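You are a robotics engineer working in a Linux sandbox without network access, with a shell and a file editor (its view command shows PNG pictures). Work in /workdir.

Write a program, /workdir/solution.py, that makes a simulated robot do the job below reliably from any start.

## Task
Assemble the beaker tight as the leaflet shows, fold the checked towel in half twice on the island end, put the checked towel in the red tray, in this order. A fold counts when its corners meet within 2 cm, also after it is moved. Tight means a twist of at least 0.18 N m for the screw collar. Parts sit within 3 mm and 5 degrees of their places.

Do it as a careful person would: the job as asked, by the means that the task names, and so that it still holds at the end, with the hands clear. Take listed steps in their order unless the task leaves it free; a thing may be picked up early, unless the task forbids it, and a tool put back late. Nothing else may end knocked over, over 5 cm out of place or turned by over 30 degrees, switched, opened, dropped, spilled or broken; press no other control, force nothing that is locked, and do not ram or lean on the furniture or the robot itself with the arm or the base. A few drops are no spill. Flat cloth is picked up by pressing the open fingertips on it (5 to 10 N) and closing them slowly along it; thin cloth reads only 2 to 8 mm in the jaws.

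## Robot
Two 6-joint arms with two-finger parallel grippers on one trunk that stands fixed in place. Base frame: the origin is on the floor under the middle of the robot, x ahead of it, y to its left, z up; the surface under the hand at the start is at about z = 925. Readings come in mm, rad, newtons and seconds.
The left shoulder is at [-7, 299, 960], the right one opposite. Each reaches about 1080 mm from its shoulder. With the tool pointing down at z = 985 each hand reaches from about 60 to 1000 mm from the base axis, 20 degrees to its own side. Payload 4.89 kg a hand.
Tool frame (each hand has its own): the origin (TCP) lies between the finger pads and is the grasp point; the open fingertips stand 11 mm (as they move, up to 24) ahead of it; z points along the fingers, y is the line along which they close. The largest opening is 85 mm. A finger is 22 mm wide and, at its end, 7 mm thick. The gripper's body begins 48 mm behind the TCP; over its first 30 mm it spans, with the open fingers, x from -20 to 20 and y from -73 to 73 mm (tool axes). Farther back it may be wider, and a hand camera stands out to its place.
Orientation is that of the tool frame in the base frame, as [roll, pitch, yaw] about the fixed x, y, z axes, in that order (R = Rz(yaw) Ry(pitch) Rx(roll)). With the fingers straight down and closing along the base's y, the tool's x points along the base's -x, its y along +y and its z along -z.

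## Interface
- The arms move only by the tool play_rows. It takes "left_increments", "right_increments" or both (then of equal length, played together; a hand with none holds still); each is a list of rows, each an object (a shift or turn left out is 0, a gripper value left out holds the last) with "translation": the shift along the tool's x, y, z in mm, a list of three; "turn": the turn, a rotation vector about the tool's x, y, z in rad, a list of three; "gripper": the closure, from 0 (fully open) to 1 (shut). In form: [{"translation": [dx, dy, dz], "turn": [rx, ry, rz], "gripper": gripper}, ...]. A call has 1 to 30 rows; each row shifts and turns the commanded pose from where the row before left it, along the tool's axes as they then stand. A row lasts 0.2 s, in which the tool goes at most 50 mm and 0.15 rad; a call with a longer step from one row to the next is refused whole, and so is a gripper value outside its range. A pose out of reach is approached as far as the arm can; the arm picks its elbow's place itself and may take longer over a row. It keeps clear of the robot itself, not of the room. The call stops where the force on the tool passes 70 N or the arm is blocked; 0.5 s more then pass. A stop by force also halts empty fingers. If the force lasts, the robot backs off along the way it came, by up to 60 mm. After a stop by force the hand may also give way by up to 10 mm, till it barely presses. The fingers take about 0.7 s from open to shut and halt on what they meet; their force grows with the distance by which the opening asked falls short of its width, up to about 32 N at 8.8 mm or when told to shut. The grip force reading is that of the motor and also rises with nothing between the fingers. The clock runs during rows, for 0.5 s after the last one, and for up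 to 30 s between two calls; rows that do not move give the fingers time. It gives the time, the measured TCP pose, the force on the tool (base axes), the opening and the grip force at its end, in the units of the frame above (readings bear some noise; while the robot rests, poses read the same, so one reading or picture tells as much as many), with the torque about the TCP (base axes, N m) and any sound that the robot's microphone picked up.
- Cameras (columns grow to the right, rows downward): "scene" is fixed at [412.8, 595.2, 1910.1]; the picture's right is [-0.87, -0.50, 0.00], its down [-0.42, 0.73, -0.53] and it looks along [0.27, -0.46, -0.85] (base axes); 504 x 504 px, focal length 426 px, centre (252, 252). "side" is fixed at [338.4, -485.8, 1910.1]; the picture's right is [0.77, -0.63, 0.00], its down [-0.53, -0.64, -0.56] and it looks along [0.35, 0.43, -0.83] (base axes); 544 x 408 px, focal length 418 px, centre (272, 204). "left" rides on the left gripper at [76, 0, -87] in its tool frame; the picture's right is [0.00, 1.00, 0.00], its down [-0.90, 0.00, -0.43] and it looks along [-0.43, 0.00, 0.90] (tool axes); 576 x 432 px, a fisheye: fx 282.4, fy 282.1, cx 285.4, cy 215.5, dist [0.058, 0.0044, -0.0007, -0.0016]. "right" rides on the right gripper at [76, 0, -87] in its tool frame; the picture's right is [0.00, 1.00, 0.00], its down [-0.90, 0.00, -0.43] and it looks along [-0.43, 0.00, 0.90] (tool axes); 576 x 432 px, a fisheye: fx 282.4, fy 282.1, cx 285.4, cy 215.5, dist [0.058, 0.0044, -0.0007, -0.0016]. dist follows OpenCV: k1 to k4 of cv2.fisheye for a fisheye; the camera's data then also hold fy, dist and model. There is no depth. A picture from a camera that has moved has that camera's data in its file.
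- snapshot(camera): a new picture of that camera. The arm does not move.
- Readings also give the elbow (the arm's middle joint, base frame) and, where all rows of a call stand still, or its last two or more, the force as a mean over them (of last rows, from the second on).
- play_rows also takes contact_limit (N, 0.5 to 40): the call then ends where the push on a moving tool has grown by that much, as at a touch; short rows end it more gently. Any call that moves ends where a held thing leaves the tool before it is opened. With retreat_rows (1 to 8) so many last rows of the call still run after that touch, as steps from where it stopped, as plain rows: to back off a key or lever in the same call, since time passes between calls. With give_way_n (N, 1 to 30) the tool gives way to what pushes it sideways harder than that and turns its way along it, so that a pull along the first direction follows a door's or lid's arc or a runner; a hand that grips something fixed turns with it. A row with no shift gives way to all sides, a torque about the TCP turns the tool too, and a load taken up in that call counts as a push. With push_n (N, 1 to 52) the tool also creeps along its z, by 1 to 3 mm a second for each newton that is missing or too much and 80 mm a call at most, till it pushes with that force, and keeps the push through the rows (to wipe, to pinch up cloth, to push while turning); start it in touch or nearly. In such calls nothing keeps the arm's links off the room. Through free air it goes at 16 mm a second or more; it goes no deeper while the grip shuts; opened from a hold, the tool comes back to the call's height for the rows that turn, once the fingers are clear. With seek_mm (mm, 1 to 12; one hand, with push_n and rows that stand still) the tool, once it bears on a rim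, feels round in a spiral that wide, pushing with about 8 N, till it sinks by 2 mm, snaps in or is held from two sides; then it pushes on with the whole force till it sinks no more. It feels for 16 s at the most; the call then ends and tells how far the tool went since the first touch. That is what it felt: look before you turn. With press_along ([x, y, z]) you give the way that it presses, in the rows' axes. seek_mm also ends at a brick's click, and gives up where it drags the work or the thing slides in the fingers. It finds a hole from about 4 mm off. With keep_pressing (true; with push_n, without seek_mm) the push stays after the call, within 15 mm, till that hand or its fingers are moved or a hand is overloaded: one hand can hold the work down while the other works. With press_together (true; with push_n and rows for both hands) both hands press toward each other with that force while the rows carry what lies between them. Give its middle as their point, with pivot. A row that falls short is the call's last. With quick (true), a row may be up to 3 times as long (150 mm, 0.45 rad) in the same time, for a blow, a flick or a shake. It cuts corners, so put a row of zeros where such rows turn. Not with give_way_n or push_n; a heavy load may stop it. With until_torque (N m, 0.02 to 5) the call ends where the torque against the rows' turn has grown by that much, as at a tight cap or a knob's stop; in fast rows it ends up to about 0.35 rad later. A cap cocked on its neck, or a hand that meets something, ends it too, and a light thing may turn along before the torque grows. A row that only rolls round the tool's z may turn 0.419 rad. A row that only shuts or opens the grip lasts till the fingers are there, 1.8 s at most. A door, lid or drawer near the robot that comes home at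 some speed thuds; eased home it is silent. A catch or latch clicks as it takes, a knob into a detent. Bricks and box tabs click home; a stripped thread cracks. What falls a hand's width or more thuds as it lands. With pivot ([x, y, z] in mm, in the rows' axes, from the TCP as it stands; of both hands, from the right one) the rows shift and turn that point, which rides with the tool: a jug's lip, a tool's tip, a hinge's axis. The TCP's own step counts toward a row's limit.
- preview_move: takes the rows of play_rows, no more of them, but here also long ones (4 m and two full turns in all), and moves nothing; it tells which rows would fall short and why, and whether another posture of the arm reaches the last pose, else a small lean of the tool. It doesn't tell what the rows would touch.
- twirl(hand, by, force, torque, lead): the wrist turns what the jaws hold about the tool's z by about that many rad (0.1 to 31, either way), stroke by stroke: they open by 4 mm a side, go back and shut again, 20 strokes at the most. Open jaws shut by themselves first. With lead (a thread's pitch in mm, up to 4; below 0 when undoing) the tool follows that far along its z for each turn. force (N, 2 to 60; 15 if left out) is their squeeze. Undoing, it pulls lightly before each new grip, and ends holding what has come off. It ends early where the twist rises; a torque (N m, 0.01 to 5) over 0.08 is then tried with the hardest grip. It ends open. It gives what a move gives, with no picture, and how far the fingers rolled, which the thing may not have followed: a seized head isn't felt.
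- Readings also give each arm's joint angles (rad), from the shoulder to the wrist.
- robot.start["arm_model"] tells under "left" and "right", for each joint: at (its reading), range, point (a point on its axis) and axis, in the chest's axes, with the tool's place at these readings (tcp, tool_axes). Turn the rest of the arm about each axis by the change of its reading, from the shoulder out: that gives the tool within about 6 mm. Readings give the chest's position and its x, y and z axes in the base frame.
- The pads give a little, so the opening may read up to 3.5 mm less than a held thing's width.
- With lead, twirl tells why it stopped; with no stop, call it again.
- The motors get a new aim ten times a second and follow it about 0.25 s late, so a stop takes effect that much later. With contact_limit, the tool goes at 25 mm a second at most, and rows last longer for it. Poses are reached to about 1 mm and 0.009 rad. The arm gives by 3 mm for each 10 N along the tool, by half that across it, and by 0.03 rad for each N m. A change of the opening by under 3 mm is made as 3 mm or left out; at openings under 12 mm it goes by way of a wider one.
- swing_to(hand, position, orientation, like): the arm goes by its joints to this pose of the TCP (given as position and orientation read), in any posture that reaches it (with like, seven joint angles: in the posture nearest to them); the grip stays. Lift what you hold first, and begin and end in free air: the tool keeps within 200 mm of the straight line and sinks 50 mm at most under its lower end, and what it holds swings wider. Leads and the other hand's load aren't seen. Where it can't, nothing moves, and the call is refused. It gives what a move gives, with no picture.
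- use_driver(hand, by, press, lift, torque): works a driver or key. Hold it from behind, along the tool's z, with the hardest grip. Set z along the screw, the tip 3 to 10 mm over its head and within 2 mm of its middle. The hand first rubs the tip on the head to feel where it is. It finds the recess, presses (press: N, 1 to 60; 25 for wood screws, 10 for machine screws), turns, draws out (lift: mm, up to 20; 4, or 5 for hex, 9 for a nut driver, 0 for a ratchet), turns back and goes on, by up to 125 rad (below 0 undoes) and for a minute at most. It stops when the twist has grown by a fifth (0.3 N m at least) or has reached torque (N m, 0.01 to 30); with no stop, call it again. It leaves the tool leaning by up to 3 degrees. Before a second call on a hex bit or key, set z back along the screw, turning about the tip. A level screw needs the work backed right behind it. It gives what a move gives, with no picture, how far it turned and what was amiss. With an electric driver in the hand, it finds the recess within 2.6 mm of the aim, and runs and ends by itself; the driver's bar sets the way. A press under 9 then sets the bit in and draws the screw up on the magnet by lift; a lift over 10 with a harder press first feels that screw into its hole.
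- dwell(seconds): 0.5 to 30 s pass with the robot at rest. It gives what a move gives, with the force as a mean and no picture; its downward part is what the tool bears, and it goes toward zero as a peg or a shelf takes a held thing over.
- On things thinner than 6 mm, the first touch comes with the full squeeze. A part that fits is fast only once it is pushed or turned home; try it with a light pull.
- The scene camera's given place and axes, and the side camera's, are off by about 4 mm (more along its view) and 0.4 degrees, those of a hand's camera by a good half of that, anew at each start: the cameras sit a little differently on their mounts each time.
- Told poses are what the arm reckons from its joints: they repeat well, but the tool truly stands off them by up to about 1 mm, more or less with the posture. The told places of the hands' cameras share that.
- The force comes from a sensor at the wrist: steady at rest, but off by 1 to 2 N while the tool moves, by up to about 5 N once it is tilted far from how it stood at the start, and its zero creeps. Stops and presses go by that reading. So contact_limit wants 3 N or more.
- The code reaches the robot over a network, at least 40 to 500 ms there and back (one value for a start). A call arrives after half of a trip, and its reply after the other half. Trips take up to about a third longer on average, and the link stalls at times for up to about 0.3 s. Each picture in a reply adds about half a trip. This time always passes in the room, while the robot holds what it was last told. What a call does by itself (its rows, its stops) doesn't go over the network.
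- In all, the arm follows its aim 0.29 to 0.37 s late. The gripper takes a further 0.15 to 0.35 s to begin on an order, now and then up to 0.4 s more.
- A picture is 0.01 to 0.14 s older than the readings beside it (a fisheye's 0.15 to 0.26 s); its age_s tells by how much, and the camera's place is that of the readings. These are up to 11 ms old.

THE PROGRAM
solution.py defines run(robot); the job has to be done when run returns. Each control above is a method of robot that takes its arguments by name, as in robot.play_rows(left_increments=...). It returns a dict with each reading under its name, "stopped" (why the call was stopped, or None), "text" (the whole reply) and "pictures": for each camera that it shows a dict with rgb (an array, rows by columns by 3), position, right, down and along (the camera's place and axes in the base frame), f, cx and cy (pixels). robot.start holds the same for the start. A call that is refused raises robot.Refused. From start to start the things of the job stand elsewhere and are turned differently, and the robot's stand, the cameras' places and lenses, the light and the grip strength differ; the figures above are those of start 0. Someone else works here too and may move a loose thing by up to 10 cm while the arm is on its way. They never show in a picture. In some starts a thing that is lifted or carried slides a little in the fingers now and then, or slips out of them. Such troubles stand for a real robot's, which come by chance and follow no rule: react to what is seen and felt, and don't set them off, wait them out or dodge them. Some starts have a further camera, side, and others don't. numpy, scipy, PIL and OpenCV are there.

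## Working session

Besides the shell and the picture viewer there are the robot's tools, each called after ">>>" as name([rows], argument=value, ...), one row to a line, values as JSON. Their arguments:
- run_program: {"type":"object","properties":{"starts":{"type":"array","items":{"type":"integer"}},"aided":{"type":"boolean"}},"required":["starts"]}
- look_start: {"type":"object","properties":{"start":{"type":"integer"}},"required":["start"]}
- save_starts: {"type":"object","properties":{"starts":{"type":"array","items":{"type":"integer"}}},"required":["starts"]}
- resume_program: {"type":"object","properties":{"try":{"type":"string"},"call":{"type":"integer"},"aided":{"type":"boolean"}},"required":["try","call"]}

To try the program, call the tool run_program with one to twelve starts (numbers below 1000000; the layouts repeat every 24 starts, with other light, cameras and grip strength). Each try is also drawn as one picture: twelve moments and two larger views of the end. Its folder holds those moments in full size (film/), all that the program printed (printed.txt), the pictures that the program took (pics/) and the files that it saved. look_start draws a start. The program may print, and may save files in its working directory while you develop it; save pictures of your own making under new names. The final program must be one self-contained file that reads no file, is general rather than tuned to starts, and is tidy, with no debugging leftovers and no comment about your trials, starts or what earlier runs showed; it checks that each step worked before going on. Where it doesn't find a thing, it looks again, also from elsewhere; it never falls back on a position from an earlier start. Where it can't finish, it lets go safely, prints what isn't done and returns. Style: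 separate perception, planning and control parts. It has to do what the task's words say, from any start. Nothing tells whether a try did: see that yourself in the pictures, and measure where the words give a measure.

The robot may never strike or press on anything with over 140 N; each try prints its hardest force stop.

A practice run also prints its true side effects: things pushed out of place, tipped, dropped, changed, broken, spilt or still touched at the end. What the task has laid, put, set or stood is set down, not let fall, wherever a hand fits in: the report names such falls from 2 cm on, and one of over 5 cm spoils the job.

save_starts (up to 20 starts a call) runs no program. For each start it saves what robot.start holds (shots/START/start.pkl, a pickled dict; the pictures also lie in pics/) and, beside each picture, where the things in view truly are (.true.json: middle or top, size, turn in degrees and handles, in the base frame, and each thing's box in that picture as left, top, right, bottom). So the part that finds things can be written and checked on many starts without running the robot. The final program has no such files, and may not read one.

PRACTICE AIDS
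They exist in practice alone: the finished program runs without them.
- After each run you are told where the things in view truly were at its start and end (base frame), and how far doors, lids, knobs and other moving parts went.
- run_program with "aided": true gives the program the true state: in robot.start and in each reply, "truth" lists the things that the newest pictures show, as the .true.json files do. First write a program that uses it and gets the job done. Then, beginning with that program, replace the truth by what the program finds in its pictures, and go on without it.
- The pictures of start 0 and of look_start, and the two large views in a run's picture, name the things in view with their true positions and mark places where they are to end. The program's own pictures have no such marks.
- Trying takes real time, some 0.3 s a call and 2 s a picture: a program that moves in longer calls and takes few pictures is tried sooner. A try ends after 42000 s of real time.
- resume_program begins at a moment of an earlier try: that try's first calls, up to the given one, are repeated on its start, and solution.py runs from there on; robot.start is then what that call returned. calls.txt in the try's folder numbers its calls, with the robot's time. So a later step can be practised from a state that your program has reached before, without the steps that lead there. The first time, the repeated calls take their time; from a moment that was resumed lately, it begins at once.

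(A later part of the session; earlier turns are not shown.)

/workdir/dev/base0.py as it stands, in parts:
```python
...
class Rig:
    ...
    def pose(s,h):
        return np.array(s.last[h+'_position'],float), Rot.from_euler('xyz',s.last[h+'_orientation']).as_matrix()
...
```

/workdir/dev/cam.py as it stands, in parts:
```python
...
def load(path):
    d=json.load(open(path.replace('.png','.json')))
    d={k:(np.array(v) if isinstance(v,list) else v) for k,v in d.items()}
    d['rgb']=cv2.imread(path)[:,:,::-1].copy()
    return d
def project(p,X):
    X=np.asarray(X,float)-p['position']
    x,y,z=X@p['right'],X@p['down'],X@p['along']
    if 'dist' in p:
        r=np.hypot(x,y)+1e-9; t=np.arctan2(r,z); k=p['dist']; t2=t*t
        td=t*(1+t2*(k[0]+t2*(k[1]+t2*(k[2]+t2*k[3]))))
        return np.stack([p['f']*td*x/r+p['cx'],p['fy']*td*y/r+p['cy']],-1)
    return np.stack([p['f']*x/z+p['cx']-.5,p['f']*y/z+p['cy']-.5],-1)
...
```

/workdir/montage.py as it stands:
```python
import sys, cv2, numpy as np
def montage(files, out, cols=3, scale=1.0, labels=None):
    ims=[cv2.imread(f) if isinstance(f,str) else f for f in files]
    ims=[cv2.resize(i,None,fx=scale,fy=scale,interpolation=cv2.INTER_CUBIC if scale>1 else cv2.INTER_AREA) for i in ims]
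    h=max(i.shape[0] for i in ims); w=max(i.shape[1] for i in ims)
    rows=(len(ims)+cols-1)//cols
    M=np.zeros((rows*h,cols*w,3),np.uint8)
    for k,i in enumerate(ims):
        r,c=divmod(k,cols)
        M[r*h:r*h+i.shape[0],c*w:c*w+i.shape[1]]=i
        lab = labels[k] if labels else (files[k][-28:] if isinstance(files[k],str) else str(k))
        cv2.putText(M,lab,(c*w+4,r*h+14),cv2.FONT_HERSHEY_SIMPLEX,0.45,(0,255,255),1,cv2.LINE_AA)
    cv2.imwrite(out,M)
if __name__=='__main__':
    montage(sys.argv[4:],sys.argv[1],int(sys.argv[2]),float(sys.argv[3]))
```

```bash
cd /workdir && ls shots/0 shots/0/pics && cat shots/7/pics/*scene.true.json | head -c 3000; python montage.py v/a.png 4 0.75 $(for i in 0 1 2 3 4 5 6 7 8 9 10 11; do ls shots/$i/pics/*scene.png; done)
```

```text
shots/0:
pics
start.pkl

shots/0/pics:
000_left.json
000_left.png
000_left.true.json
000_right.json
000_right.png
000_right.true.json
000_scene.json
000_scene.png
000_scene.true.json
000_side.json
000_side.png
000_side.true.json
{"time_s": 0.0, "things": [{"name": "beaker cup", "centre": [653.0, -242.0, 990.0], "size": [56.0, 56.0, 107.0], "yaw": 0.0, "tilt": 0, "foot_top_z": [937.0, 1044.0], "box": [379, 171, 409, 219]}, {"name": "handle ring", "centre": [911.0, -266.0, 949.0], "size": [124.0, 60.0, 54.0], "yaw": -10.0, "tilt": 52, "foot_top_z": [903.0, 996.0], "box": [294, 149, 333, 179]}, {"name": "spout", "centre": [780.0, -261.0, 957.0], "size": [45.0, 45.0, 40.0], "yaw": -98.0, "tilt": 0, "foot_top_z": [937.0, 977.0], "box": [343, 174, 361, 192]}, {"name": "screw collar", "centre": [640.0, -374.0, 948.0], "size": [58.0, 58.0, 22.0], "yaw": -32.0, "tilt": 0, "foot_top_z": [937.0, 958.0], "box": [410, 179, 434, 198]}, {"name": "spout cover", "centre": [765.0, -437.0, 959.0], "size": [57.0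, 57.0, 44.0], "yaw": -152.0, "tilt": 0, "foot_top_z": [937.0, 981.0], "box": [382, 145, 405, 168]}, {"name": "checked towel", "centre": [800.0, 13.0, 926.0], "corners": [[651.0, 217.0, 926.0], [650.0, -194.0, 926.0], [950.0, -194.0, 926.0], [948.0, 217.0, 926.0]], "top_z": 939.0, "own_corners": [[651.0, 217.0, 926.0], [650.0, -194.0, 926.0], [950.0, -194.0, 926.0], [948.0, 217.0, 926.0]], "lies_open": 1.0, "box": [170, 176, 380, 325]}, {"name": "island end", "top": [740.0, -113.0, 925.0], "size": [1200.0, 730.0], "yaw": -90.0}, {"name": "tray", "top": [695.0, 359.0, 929.0], "size": [202.0, 282.0], "yaw": -85.0}]}
```

View /workdir/v/a.png

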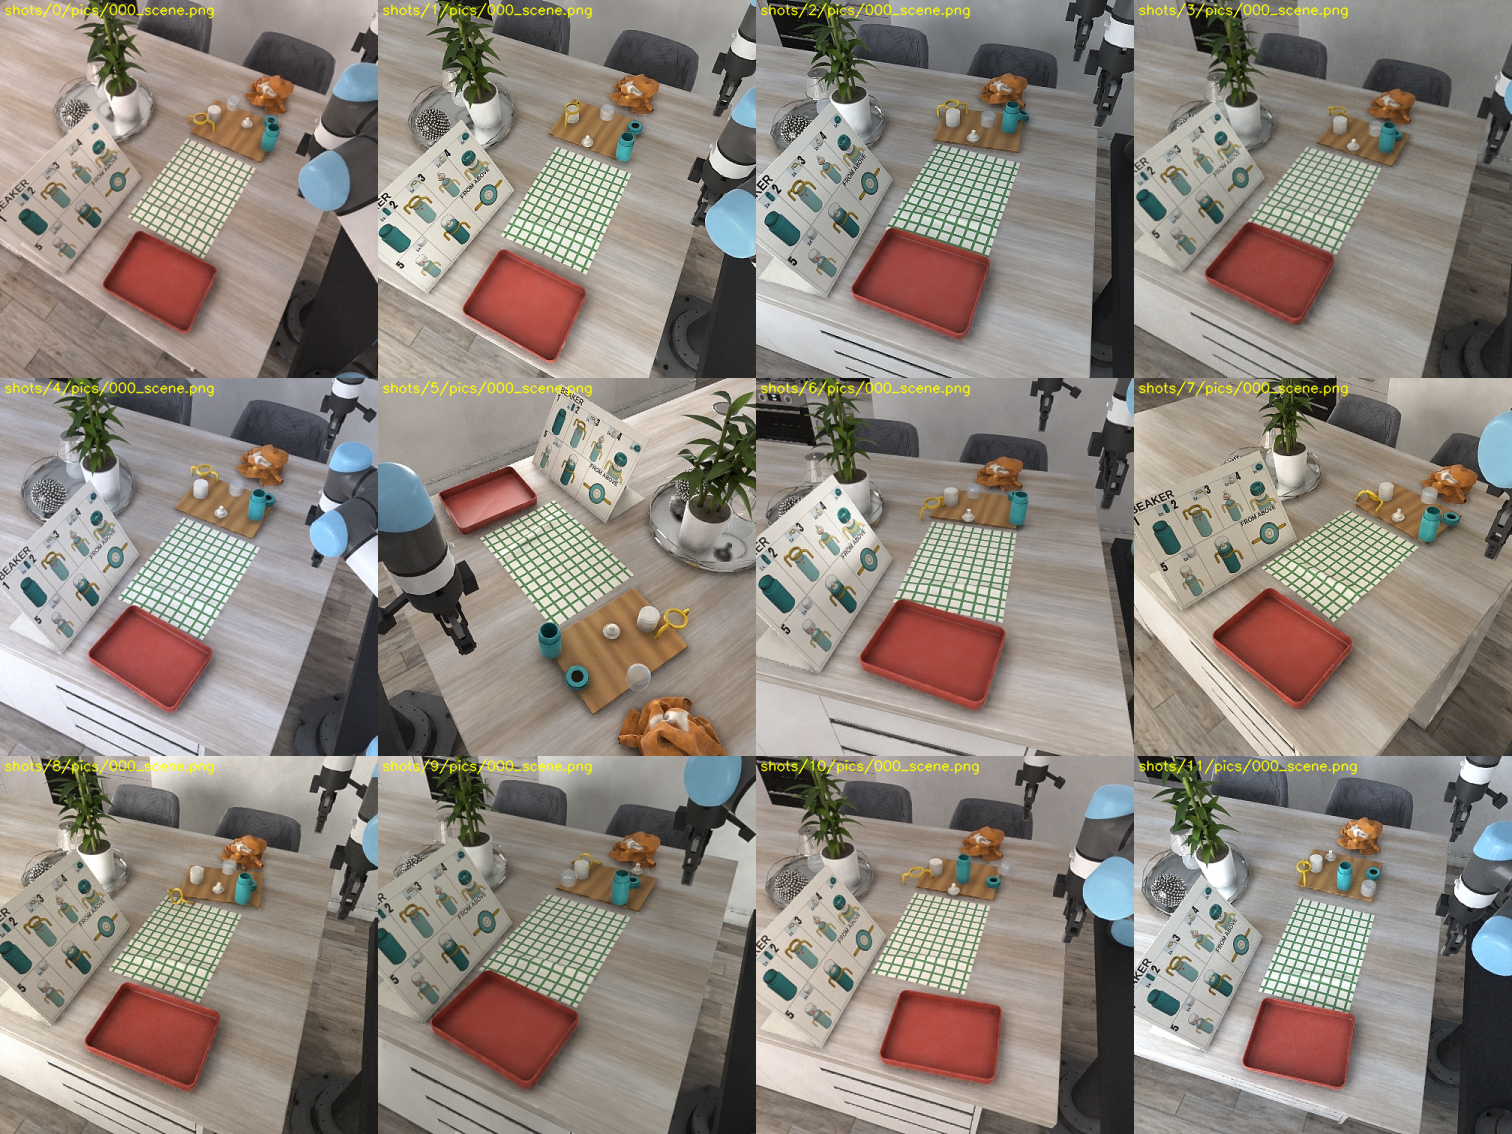

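```bash
cd /workdir && python montage.py v/b.png 3 0.9 $(ls runs/004_start7/pics/0[0-3]*_right.png | sed -n 2,10p)
```

```text
(no output)
```

View /workdir/v/b.png

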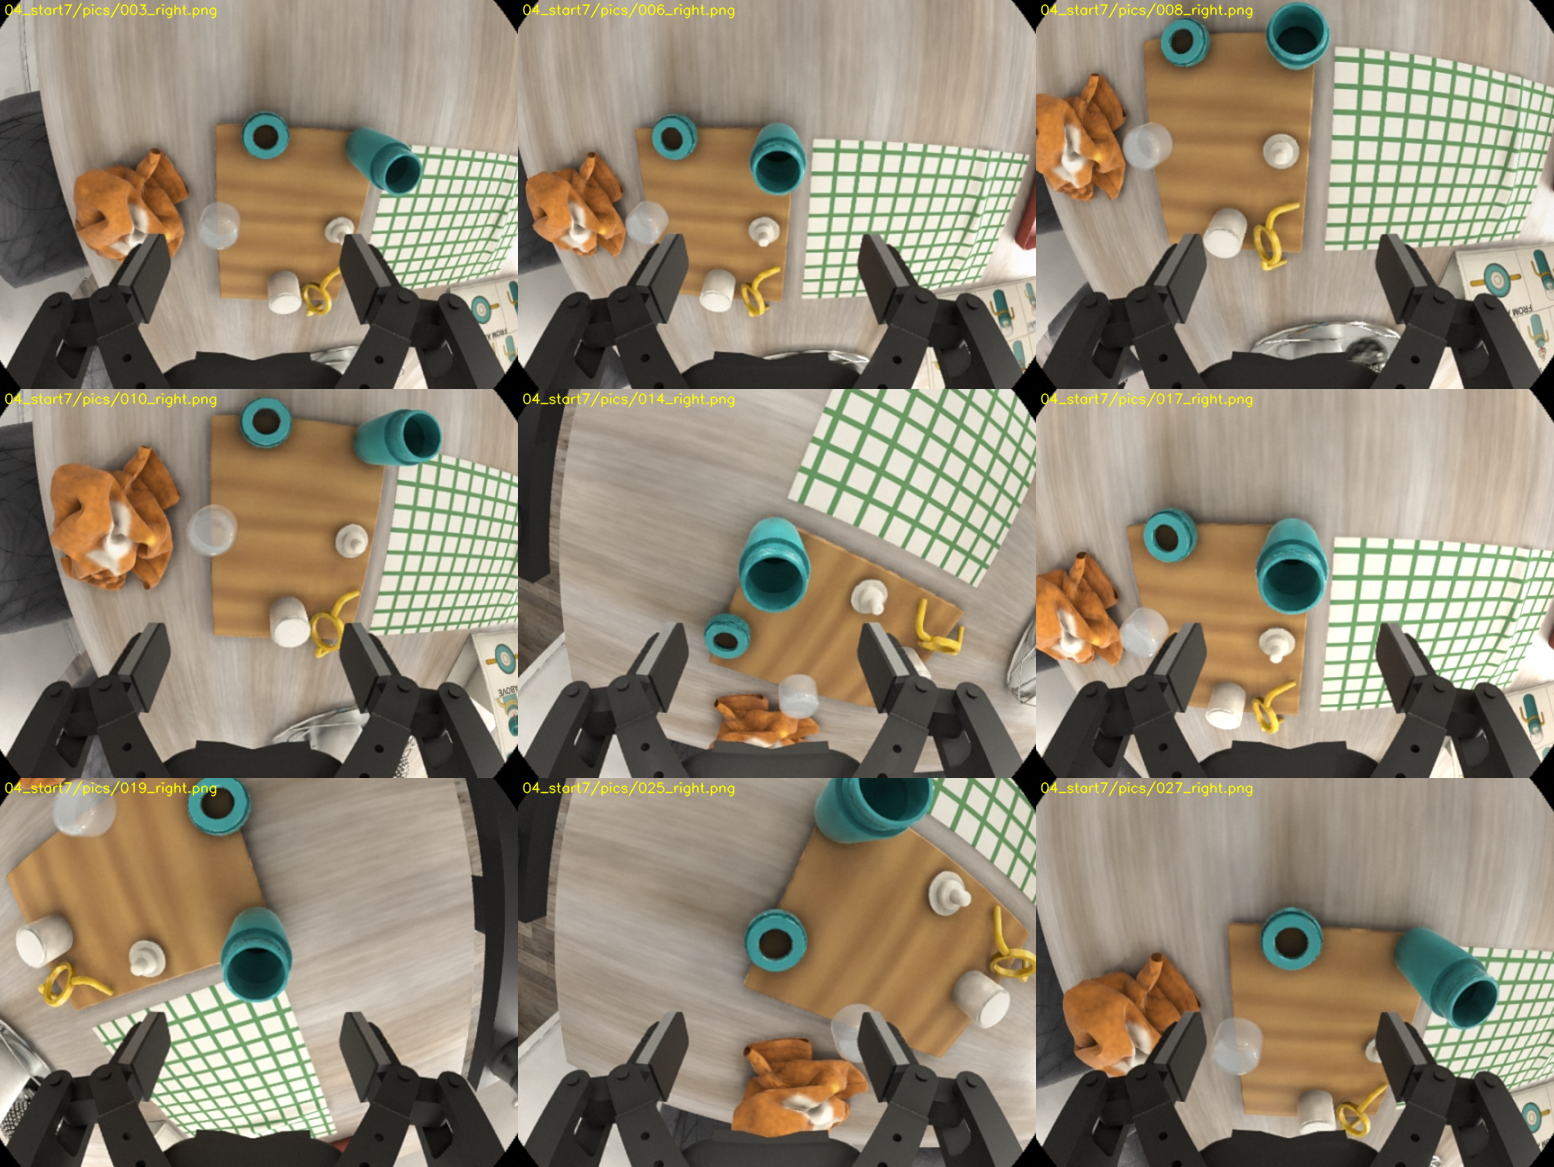

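```bash
cd /workdir && cat > dev/t1.py <<'E'
import sys,pickle; sys.path[:0]=['.','dev']
import numpy as np, cv2
from cam import *; from montage import montage
from scipy.spatial.transform import Rotation as Rot
np.set_printoptions(precision=2,suppress=True,linewidth=160)
ims=[];lab=[]
for s in range(14):
    S=pickle.load(open(f'shots/{s}/start.pkl','rb'))
    for h in('left','right'):
        p=S['pictures'][h]; P=np.array(S[h+'_position']); R=Rot.from_euler('xyz',S[h+'_orientation']).as_matrix()
        if s<6: print(s,h,R.T@(np.array(p['position'])-P),R.T@np.array(p['along']),R.T@np.array(p['right']),p['f'],p['fy'],p['cx'],p['cy'],np.array(p['dist']),S[h+'_grip_width'],p['rgb'].shape)
        if s<3:
            q={k:(np.array(v) if isinstance(v,list) else v) for k,v in p.items()}
            k=5; x0,y0=120,230
            im=cv2.resize(p['rgb'][y0:y0+110,x0:x0+340,::-1],None,fx=k,fy=k,interpolation=cv2.INTER_CUBIC)
            im=(255*(im/255.)**0.6).astype(np.uint8)
            for sg in(-1,1):
                for x in(-11,11):
                    for y in(42.6,49.6):
                        for z in(11,-26.5):
                            uv=project(q,P+R@np.array([x,sg*y,z]))
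                            cv2.circle(im,tuple(int(v) for v in((uv-[x0,y0]+.5)*k)),3,(0,0,255),-1)
            if h=='right': ims.append(im);lab.append(f'{s}{h}')
montage(ims,'v/a.png',1,0.85,lab)
E
python dev/t1.py
```

```text
0 left [ 75.5    0.17 -87.5 ] [-0.43  0.    0.9 ] [-0.  1. -0.] 282.4 282.1 285.4 215.5 [ 0.06  0.   -0.   -0.  ] 85.2 (432, 576, 3)
0 right [ 76.03   0.18 -86.95] [-0.43  0.    0.9 ] [ 0.  1. -0.] 282.4 282.1 285.4 215.5 [ 0.06  0.   -0.   -0.  ] 85.2 (432, 576, 3)
1 left [ 76.     0.38 -87.2 ] [-0.43  0.    0.9 ] [-0.  1. -0.] 282.4 282.1 285.4 215.5 [ 0.06  0.   -0.   -0.  ] 85.1 (432, 576, 3)
1 right [ 75.9    0.61 -86.9 ] [-0.43  0.    0.9 ] [-0.  1. -0.] 282.4 282.1 285.4 215.5 [ 0.06  0.   -0.   -0.  ] 85.1 (432, 576, 3)
2 left [ 75.83   0.07 -87.45] [-0.43 -0.    0.9 ] [-0.  1.  0.] 282.4 282.1 285.4 215.5 [ 0.06  0.   -0.   -0.  ] 85.3 (432, 576, 3)
2 right [ 75.6   -0.53 -86.9 ] [-0.43 -0.    0.9 ] [-0.  1.  0.] 282.4 282.1 285.4 215.5 [ 0.06  0.   -0.   -0.  ] 85.3 (432, 576, 3)
3 left [ 75.5   -0.11 -87.3 ] [-0.43  0.    0.9 ] [0. 1. 0.] 282.4 282.1 285.4 215.5 [ 0.06  0.   -0.   -0.  ] 85.1 (432, 576, 3)
3 right [ 75.63   0.63 -86.85] [-0.43  0.    0.9 ] [ 0.  1. -0.] 282.4 282.1 285.4 215.5 [ 0.06  0.   -0.   -0.  ] 85.1 (432, 576, 3)
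4 left [ 75.7    0.48 -87.4 ] [-0.43 -0.    0.9 ] [-0.  1.  0.] 282.4 282.1 285.4 215.5 [ 0.06  0.   -0.   -0.  ] 85.2 (432, 576, 3)
4 right [ 76.    -0.47 -86.8 ] [-0.43 -0.    0.9 ] [-0.  1.  0.] 282.4 282.1 285.4 215.5 [ 0.06  0.   -0.   -0.  ] 85.2 (432, 576, 3)
5 left [ 76.1    0.07 -87.5 ] [-0.43  0.    0.9 ] [ 0.  1. -0.] 282.4 282.1 285.4 215.5 [ 0.06  0.   -0.   -0.  ] 85.2 (432, 576, 3)
5 right [ 75.63  -0.61 -86.95] [-0.43  0.    0.9 ] [-0.  1. -0.] 282.4 282.1 285.4 215.5 [ 0.06  0.   -0.   -0.  ] 85.2 (432, 576, 3)
```

View /workdir/v/a.png

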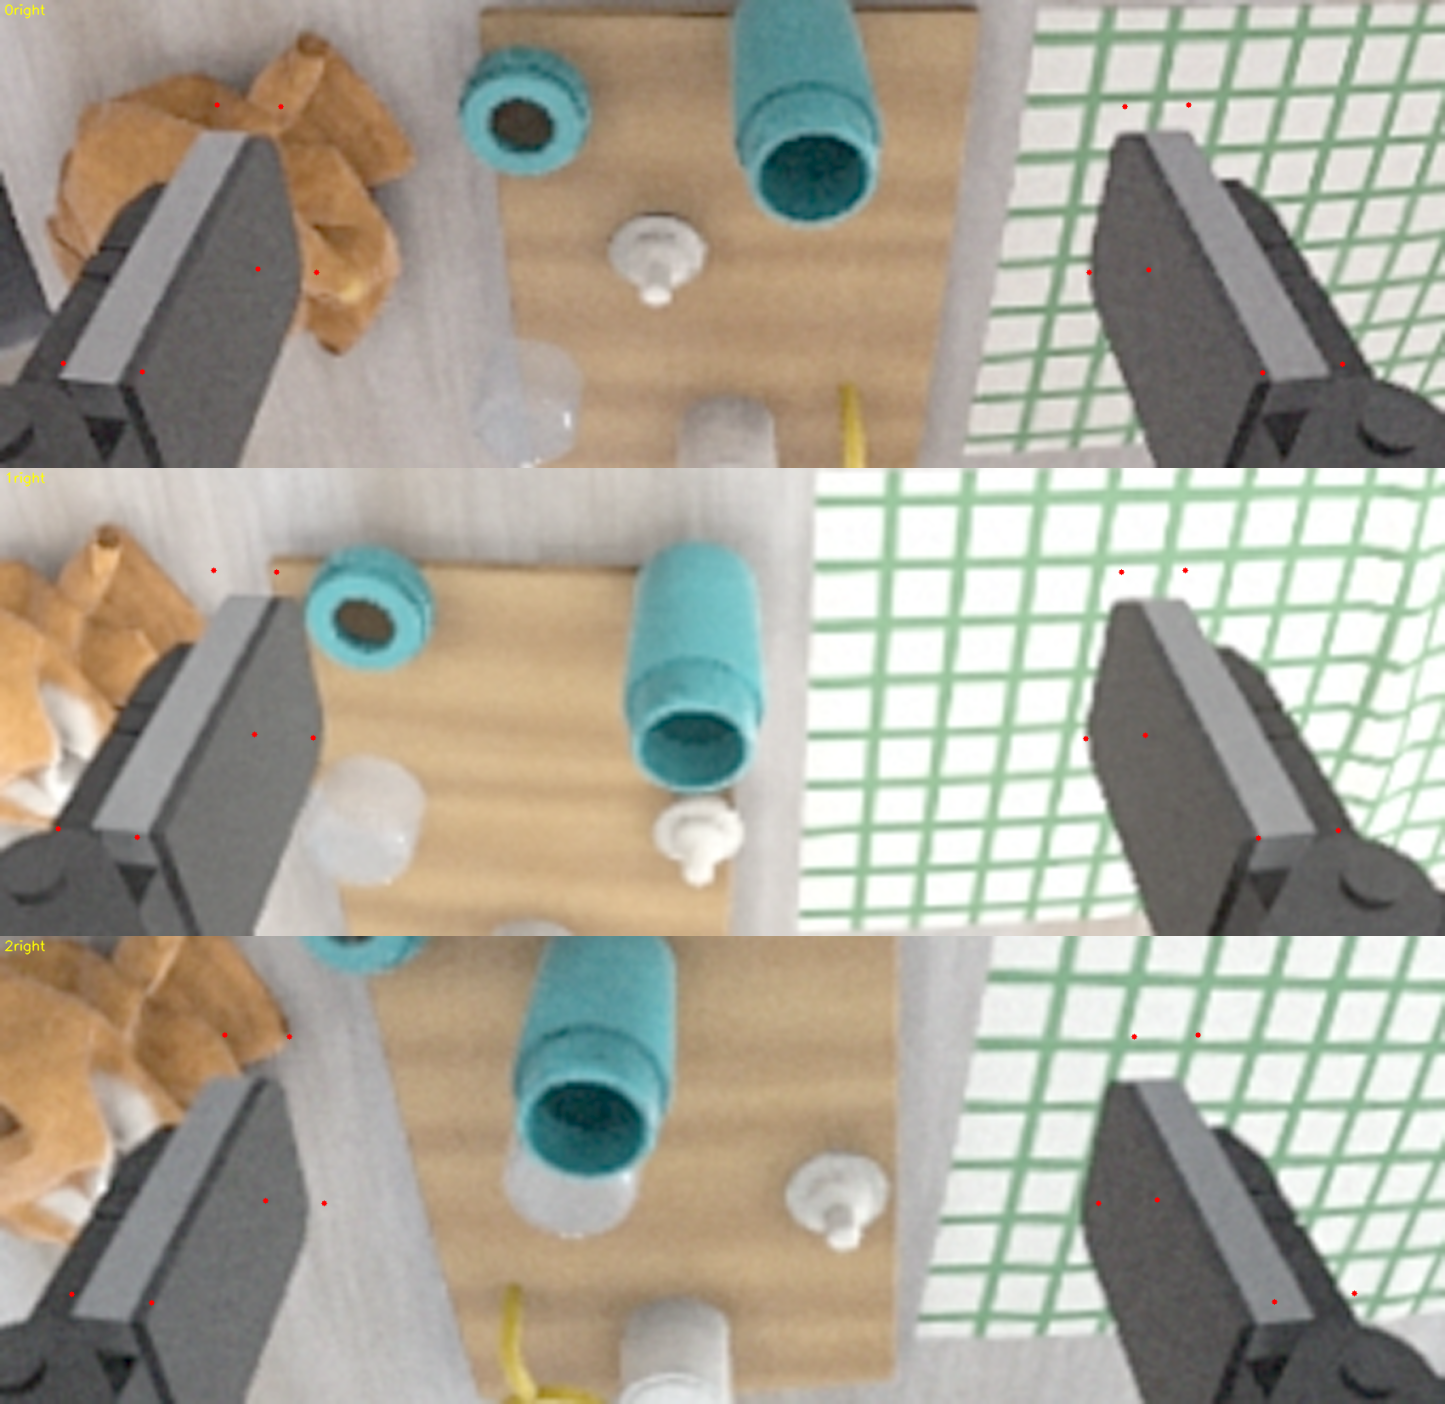

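```bash
cd /workdir && cat runs/004_start7/pics/014_right.json; echo; head -30 runs/004_start7/calls.txt | cut -c1-260; ls runs/004_start7; grep -n "" runs/004_start7/log.txt | head -12 | cut -c1-200
```

```text
{"position": [626.4, -172.2, 1201.8], "right": [0.934, 0.3573, 0.0005], "down": [0.3226, -0.8438, 0.4288], "along": [0.1536, -0.4003, -0.9034], "f": 282.4, "cx": 285.4, "cy": 215.5, "fy": 282.1, "dist": [0.058, 0.0044, -0.0007, -0.0016], "model": "fisheye", "age_s": 0.212}
1 2.1 s play_rows
2 4.0 s play_rows
3 4.1 s snapshot
4 5.7 s play_rows
5 5.8 s snapshot
6 7.2 s play_rows
7 7.3 s snapshot
8 8.9 s play_rows
9 9.0 s snapshot
10 10.8 s play_rows
11 13.3 s play_rows
12 13.5 s snapshot
13 16.1 s play_rows
14 16.2 s snapshot
15 18.8 s play_rows
16 18.9 s snapshot
17 21.5 s play_rows
18 23.7 s play_rows
19 27.0 s play_rows
20 27.2 s snapshot
21 29.8 s play_rows
22 29.9 s snapshot
23 32.5 s play_rows
24 32.6 s snapshot
25 35.2 s play_rows
26 37.0 s play_rows
27 39.5 s play_rows
28 39.7 s snapshot
29 42.3 s play_rows
30 42.4 s snapshot
calls.txt
film
film.png
pics
printed.txt
solution.py
truth_beaker _-1.2.pkl
truth_beaker _0.pkl
truth_beaker _1.2.pkl
truth_handle _-1.2.pkl
truth_handle _0.pkl
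truth_handle _1.2.pkl
truth_screw c_-1.2.pkl
truth_screw c_0.pkl
truth_screw c_1.2.pkl
truth_spout c_-1.2.pkl
truth_spout c_0.pkl
truth_spout c_1.2.pkl
truth_spout_-1.2.pkl
truth_spout_0.pkl
truth_spout_1.2.pklgrep: runs/004_start7/log.txt: No such file or directory
```

```bash
cd /workdir && python - <<'E'
import pickle,numpy as np
S=pickle.load(open('shots/0/start.pkl','rb'))
print(S.keys())
import pprint; pprint.pprint(S['arm_model'],width=200,compact=True)
print(S['right_joint angles'],S['right_position'])
E
python montage.py v/a.png 4 0.66 $(for i in 0 1 2 3 4 5 6 7 8 9 10 11; do ls shots/$i/pics/*right.png; done)
```

```text
dict_keys(['stopped', 'text', 'time', 'left_position', 'left_orientation', 'left_ft_force', 'left_moment', 'left_grip_width', 'left_gripper_force', 'left_joint angles', 'left_elbow', 'right_position', 'right_orientation', 'right_ft_force', 'right_moment', 'right_grip_width', 'right_gripper_force', 'right_joint angles', 'right_elbow', 'chest position', 'chest axes', 'pictures', 'arm_model'])
{'left': {'at': [0.50667, -0.06789, 0.0, 1.27828, 1.21021, 1.57097, 0.50824],
          'axis': [[0.0, 0.0, -1.0], [0.4852, 0.8744, 0.0], [0.0, 0.0, 0.0], [0.4852, 0.8744, 0.0], [-0.4852, -0.8744, 0.0], [0.8744, -0.4852, -0.0001], [0.0, -0.0002, 1.0]],
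          'point': [[60.0, 420.0, 0.0], [-7.0, 299.3, 0.0], [-7.0, 299.3, 0.0], [31.4, 427.9, 424.0], [352.1, 249.9, 562.3], [290.5, 138.8, 562.3], [378.0, 90.3, 462.2]],
          'range': [[-2.96706, 2.96706], [-1.65806, 1.95477], [0.0, 0.0], [0.03491, 2.86234], [-1.15192, 4.76475], [-2.96706, 2.96706], [-3.05433, 3.05433]],
          'slides': [False, False, False, False, False, False, False],
          'tcp': [377.9, 90.4, 320.2],
          'tool_axes': [[-1.0, -0.0017, 0.0], [-0.0017, 1.0, 0.0002], [0.0, 0.0002, -1.0]]},
 'right': {'at': [-0.03351, -0.33982, 0.0, 1.42838, 1.08996, 1.57237, -0.03595],
           'axis': [[0.0, 0.0, 1.0], [0.0335, 0.9994, 0.0], [0.0, 0.0, 0.0], [0.0335, 0.9994, 0.0], [-0.0335, -0.9994, 0.0], [-0.9994, 0.0335, -0.0014], [0.0013, -0.0016, -1.0]],
           'point': [[60.0, -420.0, 0.0], [64.6, -282.1, 0.0], [64.6, -282.1, 0.0], [-81.4, -408.3, 400.7], [265.7, -419.9, 582.5], [270.0, -293.0, 582.5], [370.1, -296.5, 482.6]],
           'range': [[-2.96706, 2.96706], [-1.65806, 1.95477], [0.0, 0.0], [0.03491, 2.86234], [-1.15192, 4.76475], [-2.96706, 2.96706], [-3.05433, 3.05433]],
           'slides': [False, False, False, False, False, False, False],
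           'tcp': [370.3, -296.7, 340.6],
           'tool_axes': [[-1.0, -0.0025, -0.0013], [-0.0025, 1.0, -0.0016], [0.0013, -0.0016, -1.0]]}}
[-0.033, -0.34, 0.0, 1.428, 1.091, 1.573, -0.037] [370.4, -296.7, 1300.6]
```

View /workdir/v/a.png

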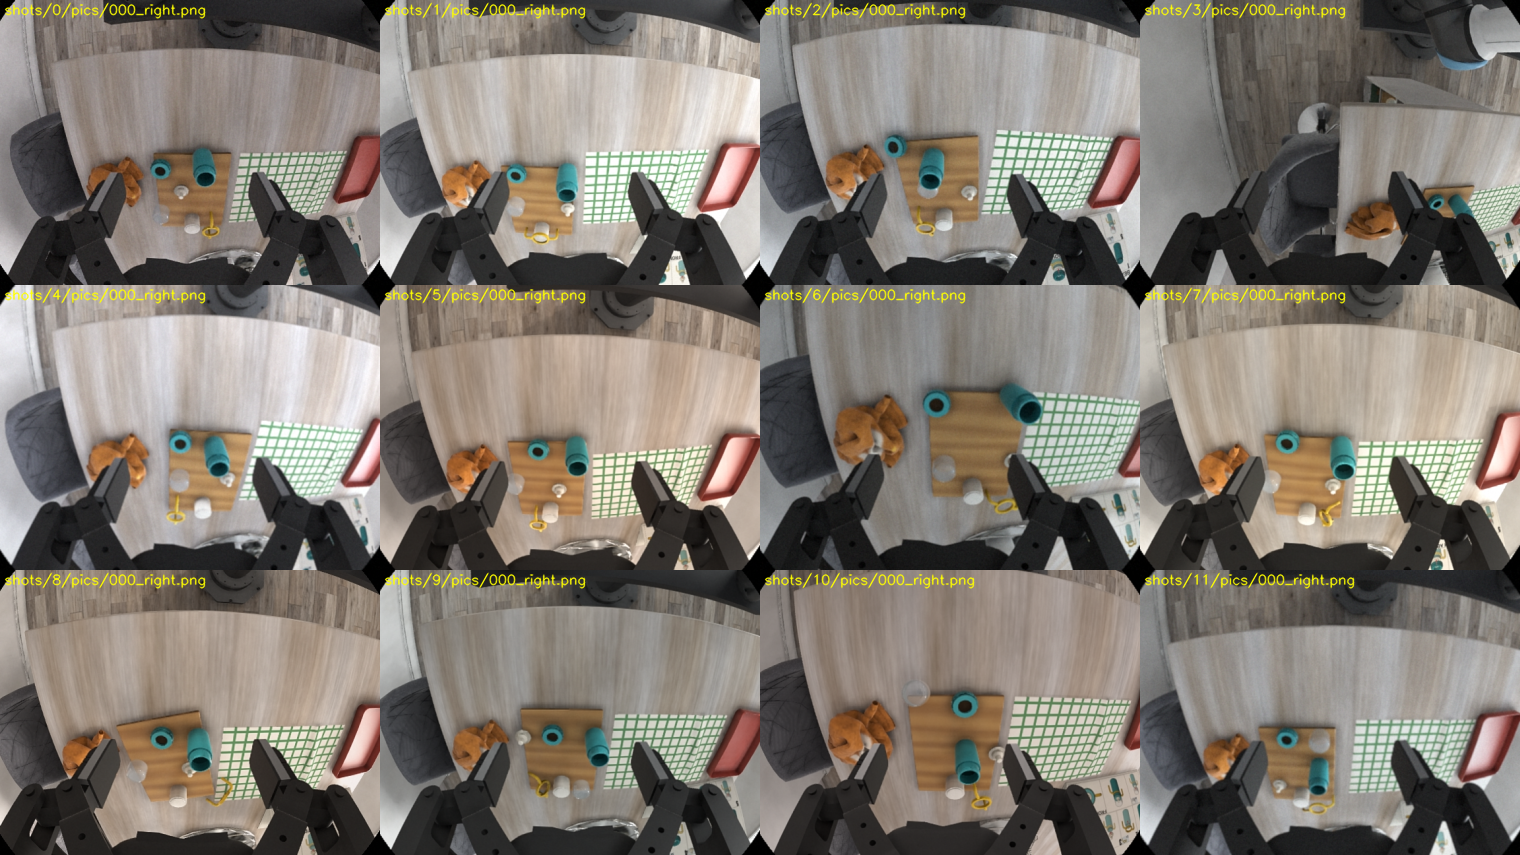

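```bash
mkdir -p /workdir/dev/src && cd /workdir && cat > dev/src/a_head.py <<'E'
"""Assemble the beaker, fold the checked towel in half twice and lay it in the red tray.

Lengths are in mm, angles in rad and forces in N; places are in the base frame unless said otherwise.
The parts of the file: shapes, perception, planning, control, and the job itself.
"""
from dataclasses import dataclass, field

import cv2
import numpy as np
from scipy import ndimage
from scipy.spatial.transform import Rotation

X, Y, Z = np.eye(3)
TABLE = 925.0


class Trouble(Exception):
    """A step that did not work."""


def unit(v):
    v = np.asarray(v, float)
    return v / (np.linalg.norm(v, axis=-1, keepdims=True) + 1e-12)


def norm(v):
    return np.linalg.norm(v, axis=-1)


def turned(rotvec):
    return cv2.Rodrigues(np.asarray(rotvec, float))[0]


def rotvec(R):
    return Rotation.from_matrix(R).as_rotvec()


def angle_between(a, b):
    return float(np.arccos(np.clip(unit(a) @ unit(b), -1, 1)))


def turn_onto(a, b):
    """The smallest rotation that takes the direction a to the direction b."""
    axis = np.cross(a, b)
    return turned(unit(axis if norm(axis) > 1e-9 else np.cross(a, [0.6, 0.8, 0])) * angle_between(a, b))


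def heading(angle):
    return np.array([np.cos(angle), np.sin(angle), 0.0])


def at_height(point, z):
    return np.array([point[0], point[1], z], float)


@dataclass
class Pose:
    p: np.ndarray
    R: np.ndarray = field(default_factory=lambda: np.eye(3))

    def __call__(self, points):
        return np.asarray(points, float) @ self.R.T + self.p

    def __matmul__(self, other):
        return Pose(self(other.p), self.R @ other.R)

    def inverse(self):
        return Pose(-self.R.T @ self.p, self.R.T)

    def shifted(self, by):
        return Pose(self.p + by, self.R)

    def toward(self, other, share):
        return Pose(self.p + share * (other.p - self.p), self.R @ turned(share * rotvec(self.R.T @ other.R)))

    @property
    def axis(self):
        return self.R[:, 2]


def pointing_down(yaw=0.0, pitch=0.0):
    """Tool axes with the camera behind the fingers as seen along yaw, and the fingers pitched forward."""
    return turned(yaw * Z) @ turned(-pitch * Y) @ np.diag([-1.0, 1.0, -1.0])

E
cat > dev/src/c0_arm.py <<'E'

class ArmModel:
    """The joints of one arm, to tell beforehand where its tool can go."""

    def __init__(self, start, side):
        model = start['arm_model'][side]
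        self.used = norm(np.array(model['axis'])) > 0.5
        chest = Pose(np.array(start['chest position'], float), np.array(start['chest axes'], float).T)
        self.axes = unit(np.array(model['axis'])[self.used] @ chest.R.T)
        self.points = chest(np.array(model['point'])[self.used])
        self.rest = np.array(model['at'])[self.used]
        self.low, self.high = np.array(model['range'])[self.used].T
        self.tool = Pose(chest(model['tcp']), Rotation.from_euler('xyz', start[side + '_orientation']).as_matrix())

    def forward(self, joints):
        """The tool's pose, and each joint's point and axis."""
        frame, points, axes = Pose(np.zeros(3)), [], []
        for point, axis, angle in zip(self.points, self.axes, joints - self.rest):
            points.append(frame(point))
            axes.append(frame.R @ axis)
            R = turned(axis * angle)
            frame = frame @ Pose(point - R @ point, R)
        return frame @ self.tool, np.array(points), np.array(axes)

    def solve(self, pose, spare=0.2):
        """Joint angles for a pose in the arm's usual posture, or None where they'd come near a limit."""
        joints = self.rest.copy()
        for _ in range(40):
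            tool, points, axes = self.forward(joints)
            joints[-1] += axes[-1] @ tool.axis * np.arctan2(tool.R[:, 1] @ pose.R[:, 0] - tool.R[:, 0] @ pose.R[:, 1],
                                                            tool.R[:, 0] @ pose.R[:, 0] + tool.R[:, 1] @ pose.R[:, 1])
            joints[-1] = (joints[-1] + np.pi) % (2 * np.pi) - np.pi
            tool, points, axes = self.forward(joints)
            error = np.r_[pose.p - tool.p, 300 * rotvec(pose.R @ tool.R.T)]
            if norm(error) < 0.3:
                inside = np.all(joints > self.low + spare) and np.all(joints < self.high - spare)
                return joints if inside else None
            slopes = np.vstack([np.cross(axes, tool.p - points).T, 300 * axes.T])
            step = np.linalg.solve(slopes.T @ slopes + 25 * np.eye(6), slopes.T @ error)
            joints[:-1] = np.clip(joints + step / max(1, 2.5 * np.abs(step).max()), self.low, self.high)[:-1]
            joints[-1] += step[-1]
        return None

    def reaches(self, *poses):
        return all(self.solve(pose) is not None for pose in poses)

E
cat > dev/t2.py <<'E'
import pickle,time
exec(open('dev/src/a_head.py').read()); exec(open('dev/src/c0_arm.py').read())
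np.set_printoptions(precision=2,suppress=True,linewidth=160)
for s in (0,3):
  S=pickle.load(open(f'shots/{s}/start.pkl','rb'))
  for side in('left','right'):
    A=ArmModel(S,side); sg=1 if side=='left' else -1
    t=time.time()
    for p,yaw,pi in[([700,sg*300,985],0,0),([700,sg*300,985],2.5,0),([700,sg*300,985],-2.5,0),([900,sg*300,985],0,0),([925,sg*300,985],0,0),([960,sg*300,985],0,.35),([450,-sg*100,1100],1.5,.9),([300,sg*400,960],1.,0)]:
        print(side,p,yaw,pi,A.solve(Pose(np.array(p,float),pointing_down(yaw,pi))))
    print(time.time()-t)
  break
E
python dev/t2.py
```

```text
left [700, 300, 985] 0 0 [-0.02  0.4   1.49  1.89  1.57 -0.02]
left [700, 300, 985] 2.5 0 [-0.02  0.4   1.49  1.89  1.57  2.48]
left [700, 300, 985] -2.5 0 [-0.02  0.4   1.5   1.89  1.57 -2.52]
left [900, 300, 985] 0 0 [-0.02  0.95  0.56  1.52  1.57 -0.02]
left [925, 300, 985] 0 0 [-0.02  1.09  0.29  1.39  1.57 -0.02]
left [960, 300, 985] 0 0.35 [-0.02  0.9   0.8   2.04  1.57 -0.02]
left [450, -100, 1100] 1.5 0.9 [0.91 0.93 0.36 0.54 2.12 2.64]
left [300, 400, 960] 1.0 0 [-0.5  -0.73  2.49  1.76  1.57  0.5 ]
0.022043466567993164
right [700, -300, 985] 0 0 [-0.02  0.4   1.49  1.89  1.57 -0.02]
right [700, -300, 985] 2.5 0 [-0.02  0.4   1.49  1.89  1.57 -2.52]
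right [700, -300, 985] -2.5 0 [-0.02  0.4   1.49  1.89  1.57  2.48]
right [900, -300, 985] 0 0 [-0.02  0.95  0.56  1.52  1.57 -0.02]
right [925, -300, 985] 0 0 [-0.02  1.1   0.29  1.38  1.57 -0.02]
right [960, -300, 985] 0 0.35 [-0.02  0.9   0.8   2.04  1.56 -0.02]
right [450, 100, 1100] 1.5 0.9 [ 0.45  0.12  1.94  2.62  0.82 -0.83]
right [300, -400, 960] 1.0 0 [-0.51 -0.73  2.49  1.76  1.57 -1.51]
0.018678903579711914
```

```bash
cd /workdir && cat > dev/collect_body.py <<'E'

import pickle
OPEN=85.2
class Rig:
    def __init__(s,robot):
        s.robot=robot; s.reading=robot.start; s.models={h:ArmModel(robot.start,h) for h in('left','right')}; s.data=[]
    def pose(s,h): return Pose(np.array(s.reading[h+'_position'],float),Rotation.from_euler('xyz',s.reading[h+'_orientation']).as_matrix())
    def travel(s,h,goal,grip=None):
        m=s.models[h]; q0=np.array(s.reading[h+'_joint angles'])[m.used]; q1=m.solve(goal,0.05); a=s.pose(h)
        if q1 is None: print('unreachable',h,goal.p.round()); return False
        n=int(max(1,np.ceil(norm(goal.p-a.p)/45),np.ceil(max(abs(q1-q0)[-1]+abs(q1-q0)[0],norm(rotvec(a.R.T@goal.R)))/0.12)))
        R0=m.forward(q0)[0].R; fix=rotvec(R0.T@a.R)
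        P=[a]+[Pose(a.p+(goal.p-a.p)*t,m.forward(q0+(q1-q0)*t)[0].R@turned(fix*(1-t))) for t in np.arange(1,n)/n]+[goal]
        rows=[{'translation':(u.R.T@(v.p-u.p)).tolist(),'turn':rotvec(u.R.T@v.R).tolist()} for u,v in zip(P,P[1:])]+[{}]*2
        if grip is not None: rows[0]=dict(rows[0],gripper=1-grip/OPEN); rows+=[{}]*3
        for i in range(0,len(rows),30): s.reading=s.robot.play_rows(**{h+'_increments':rows[i:i+30]})
        if s.reading['stopped']: print('stopped',s.reading['stopped'])
        return True
    def snap(s,h,tag):
        r=s.robot.snapshot(camera=h); T=s.pose(h)
        s.data.append(dict(tag=tag,side=h,pic=dict(r['pictures'][h]),p=T.p,R=T.R,width=s.reading[h+'_grip_width'],truth=r.get('truth')))
    def look(s,h,target,yaw,pitch,dist,tag,grip=None):
        R=pointing_down(yaw,pitch)
        if s.travel(h,Pose(np.array(target,float)-dist*(R@unit([-.43,0,.9]))-R@[76,0,-87],R),grip): s.snap(h,tag)
def run(robot):
    g=Rig(robot); T={t['name']:t for t in robot.start['truth']}
    g.snap('left','start'); g.snap('right','start')
    for tgt,yaw,pitch in[([760,120,925],0,0),([700,380,925],0,0),([760,130,925],-1.2,0),([700,100,925],1.0,-.2)]:
        g.look('left',tgt,yaw,pitch,400,'towel')
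    g.travel('left',Pose(np.array([420,420,1250.]),pointing_down()))
    for tgt,yaw,pitch in[([760,-330,925],0,0),([760,-350,925],0.9,0),([760,-310,925],-0.9,0),([850,-330,925],0,-.1)]:
        g.look('right',tgt,yaw,pitch,400,'over')
    for tgt,yaw,pitch,d in[([720,0,925],0,0,330),([700,-20,925],1.5,0,330),([680,-40,925],-1.3,-.1,300),([640,-40,925],2.7,-.2,330)]:
        g.look('right',tgt,yaw,pitch,d,'cal')
    for t in [x for d in g.data for x in d['truth']]: T[t['name']]=t
    for k,name in enumerate(['beaker cup','screw collar','spout cover','spout','handle ring']):
        if name not in T: continue
        c=np.array(T[name]['centre']); far=max(0,(c[0]-820)/400)
        for yaw in(-0.8,0.8): g.look('right',c,yaw,far,250,name,grip=[85,60,40,20,0][k] if yaw<0 else None)
    pickle.dump(g.data,open('data.pkl','wb'))
E
cat dev/src/a_head.py dev/src/c0_arm.py dev/collect_body.py > solution.py
```

```text
(no output)
```

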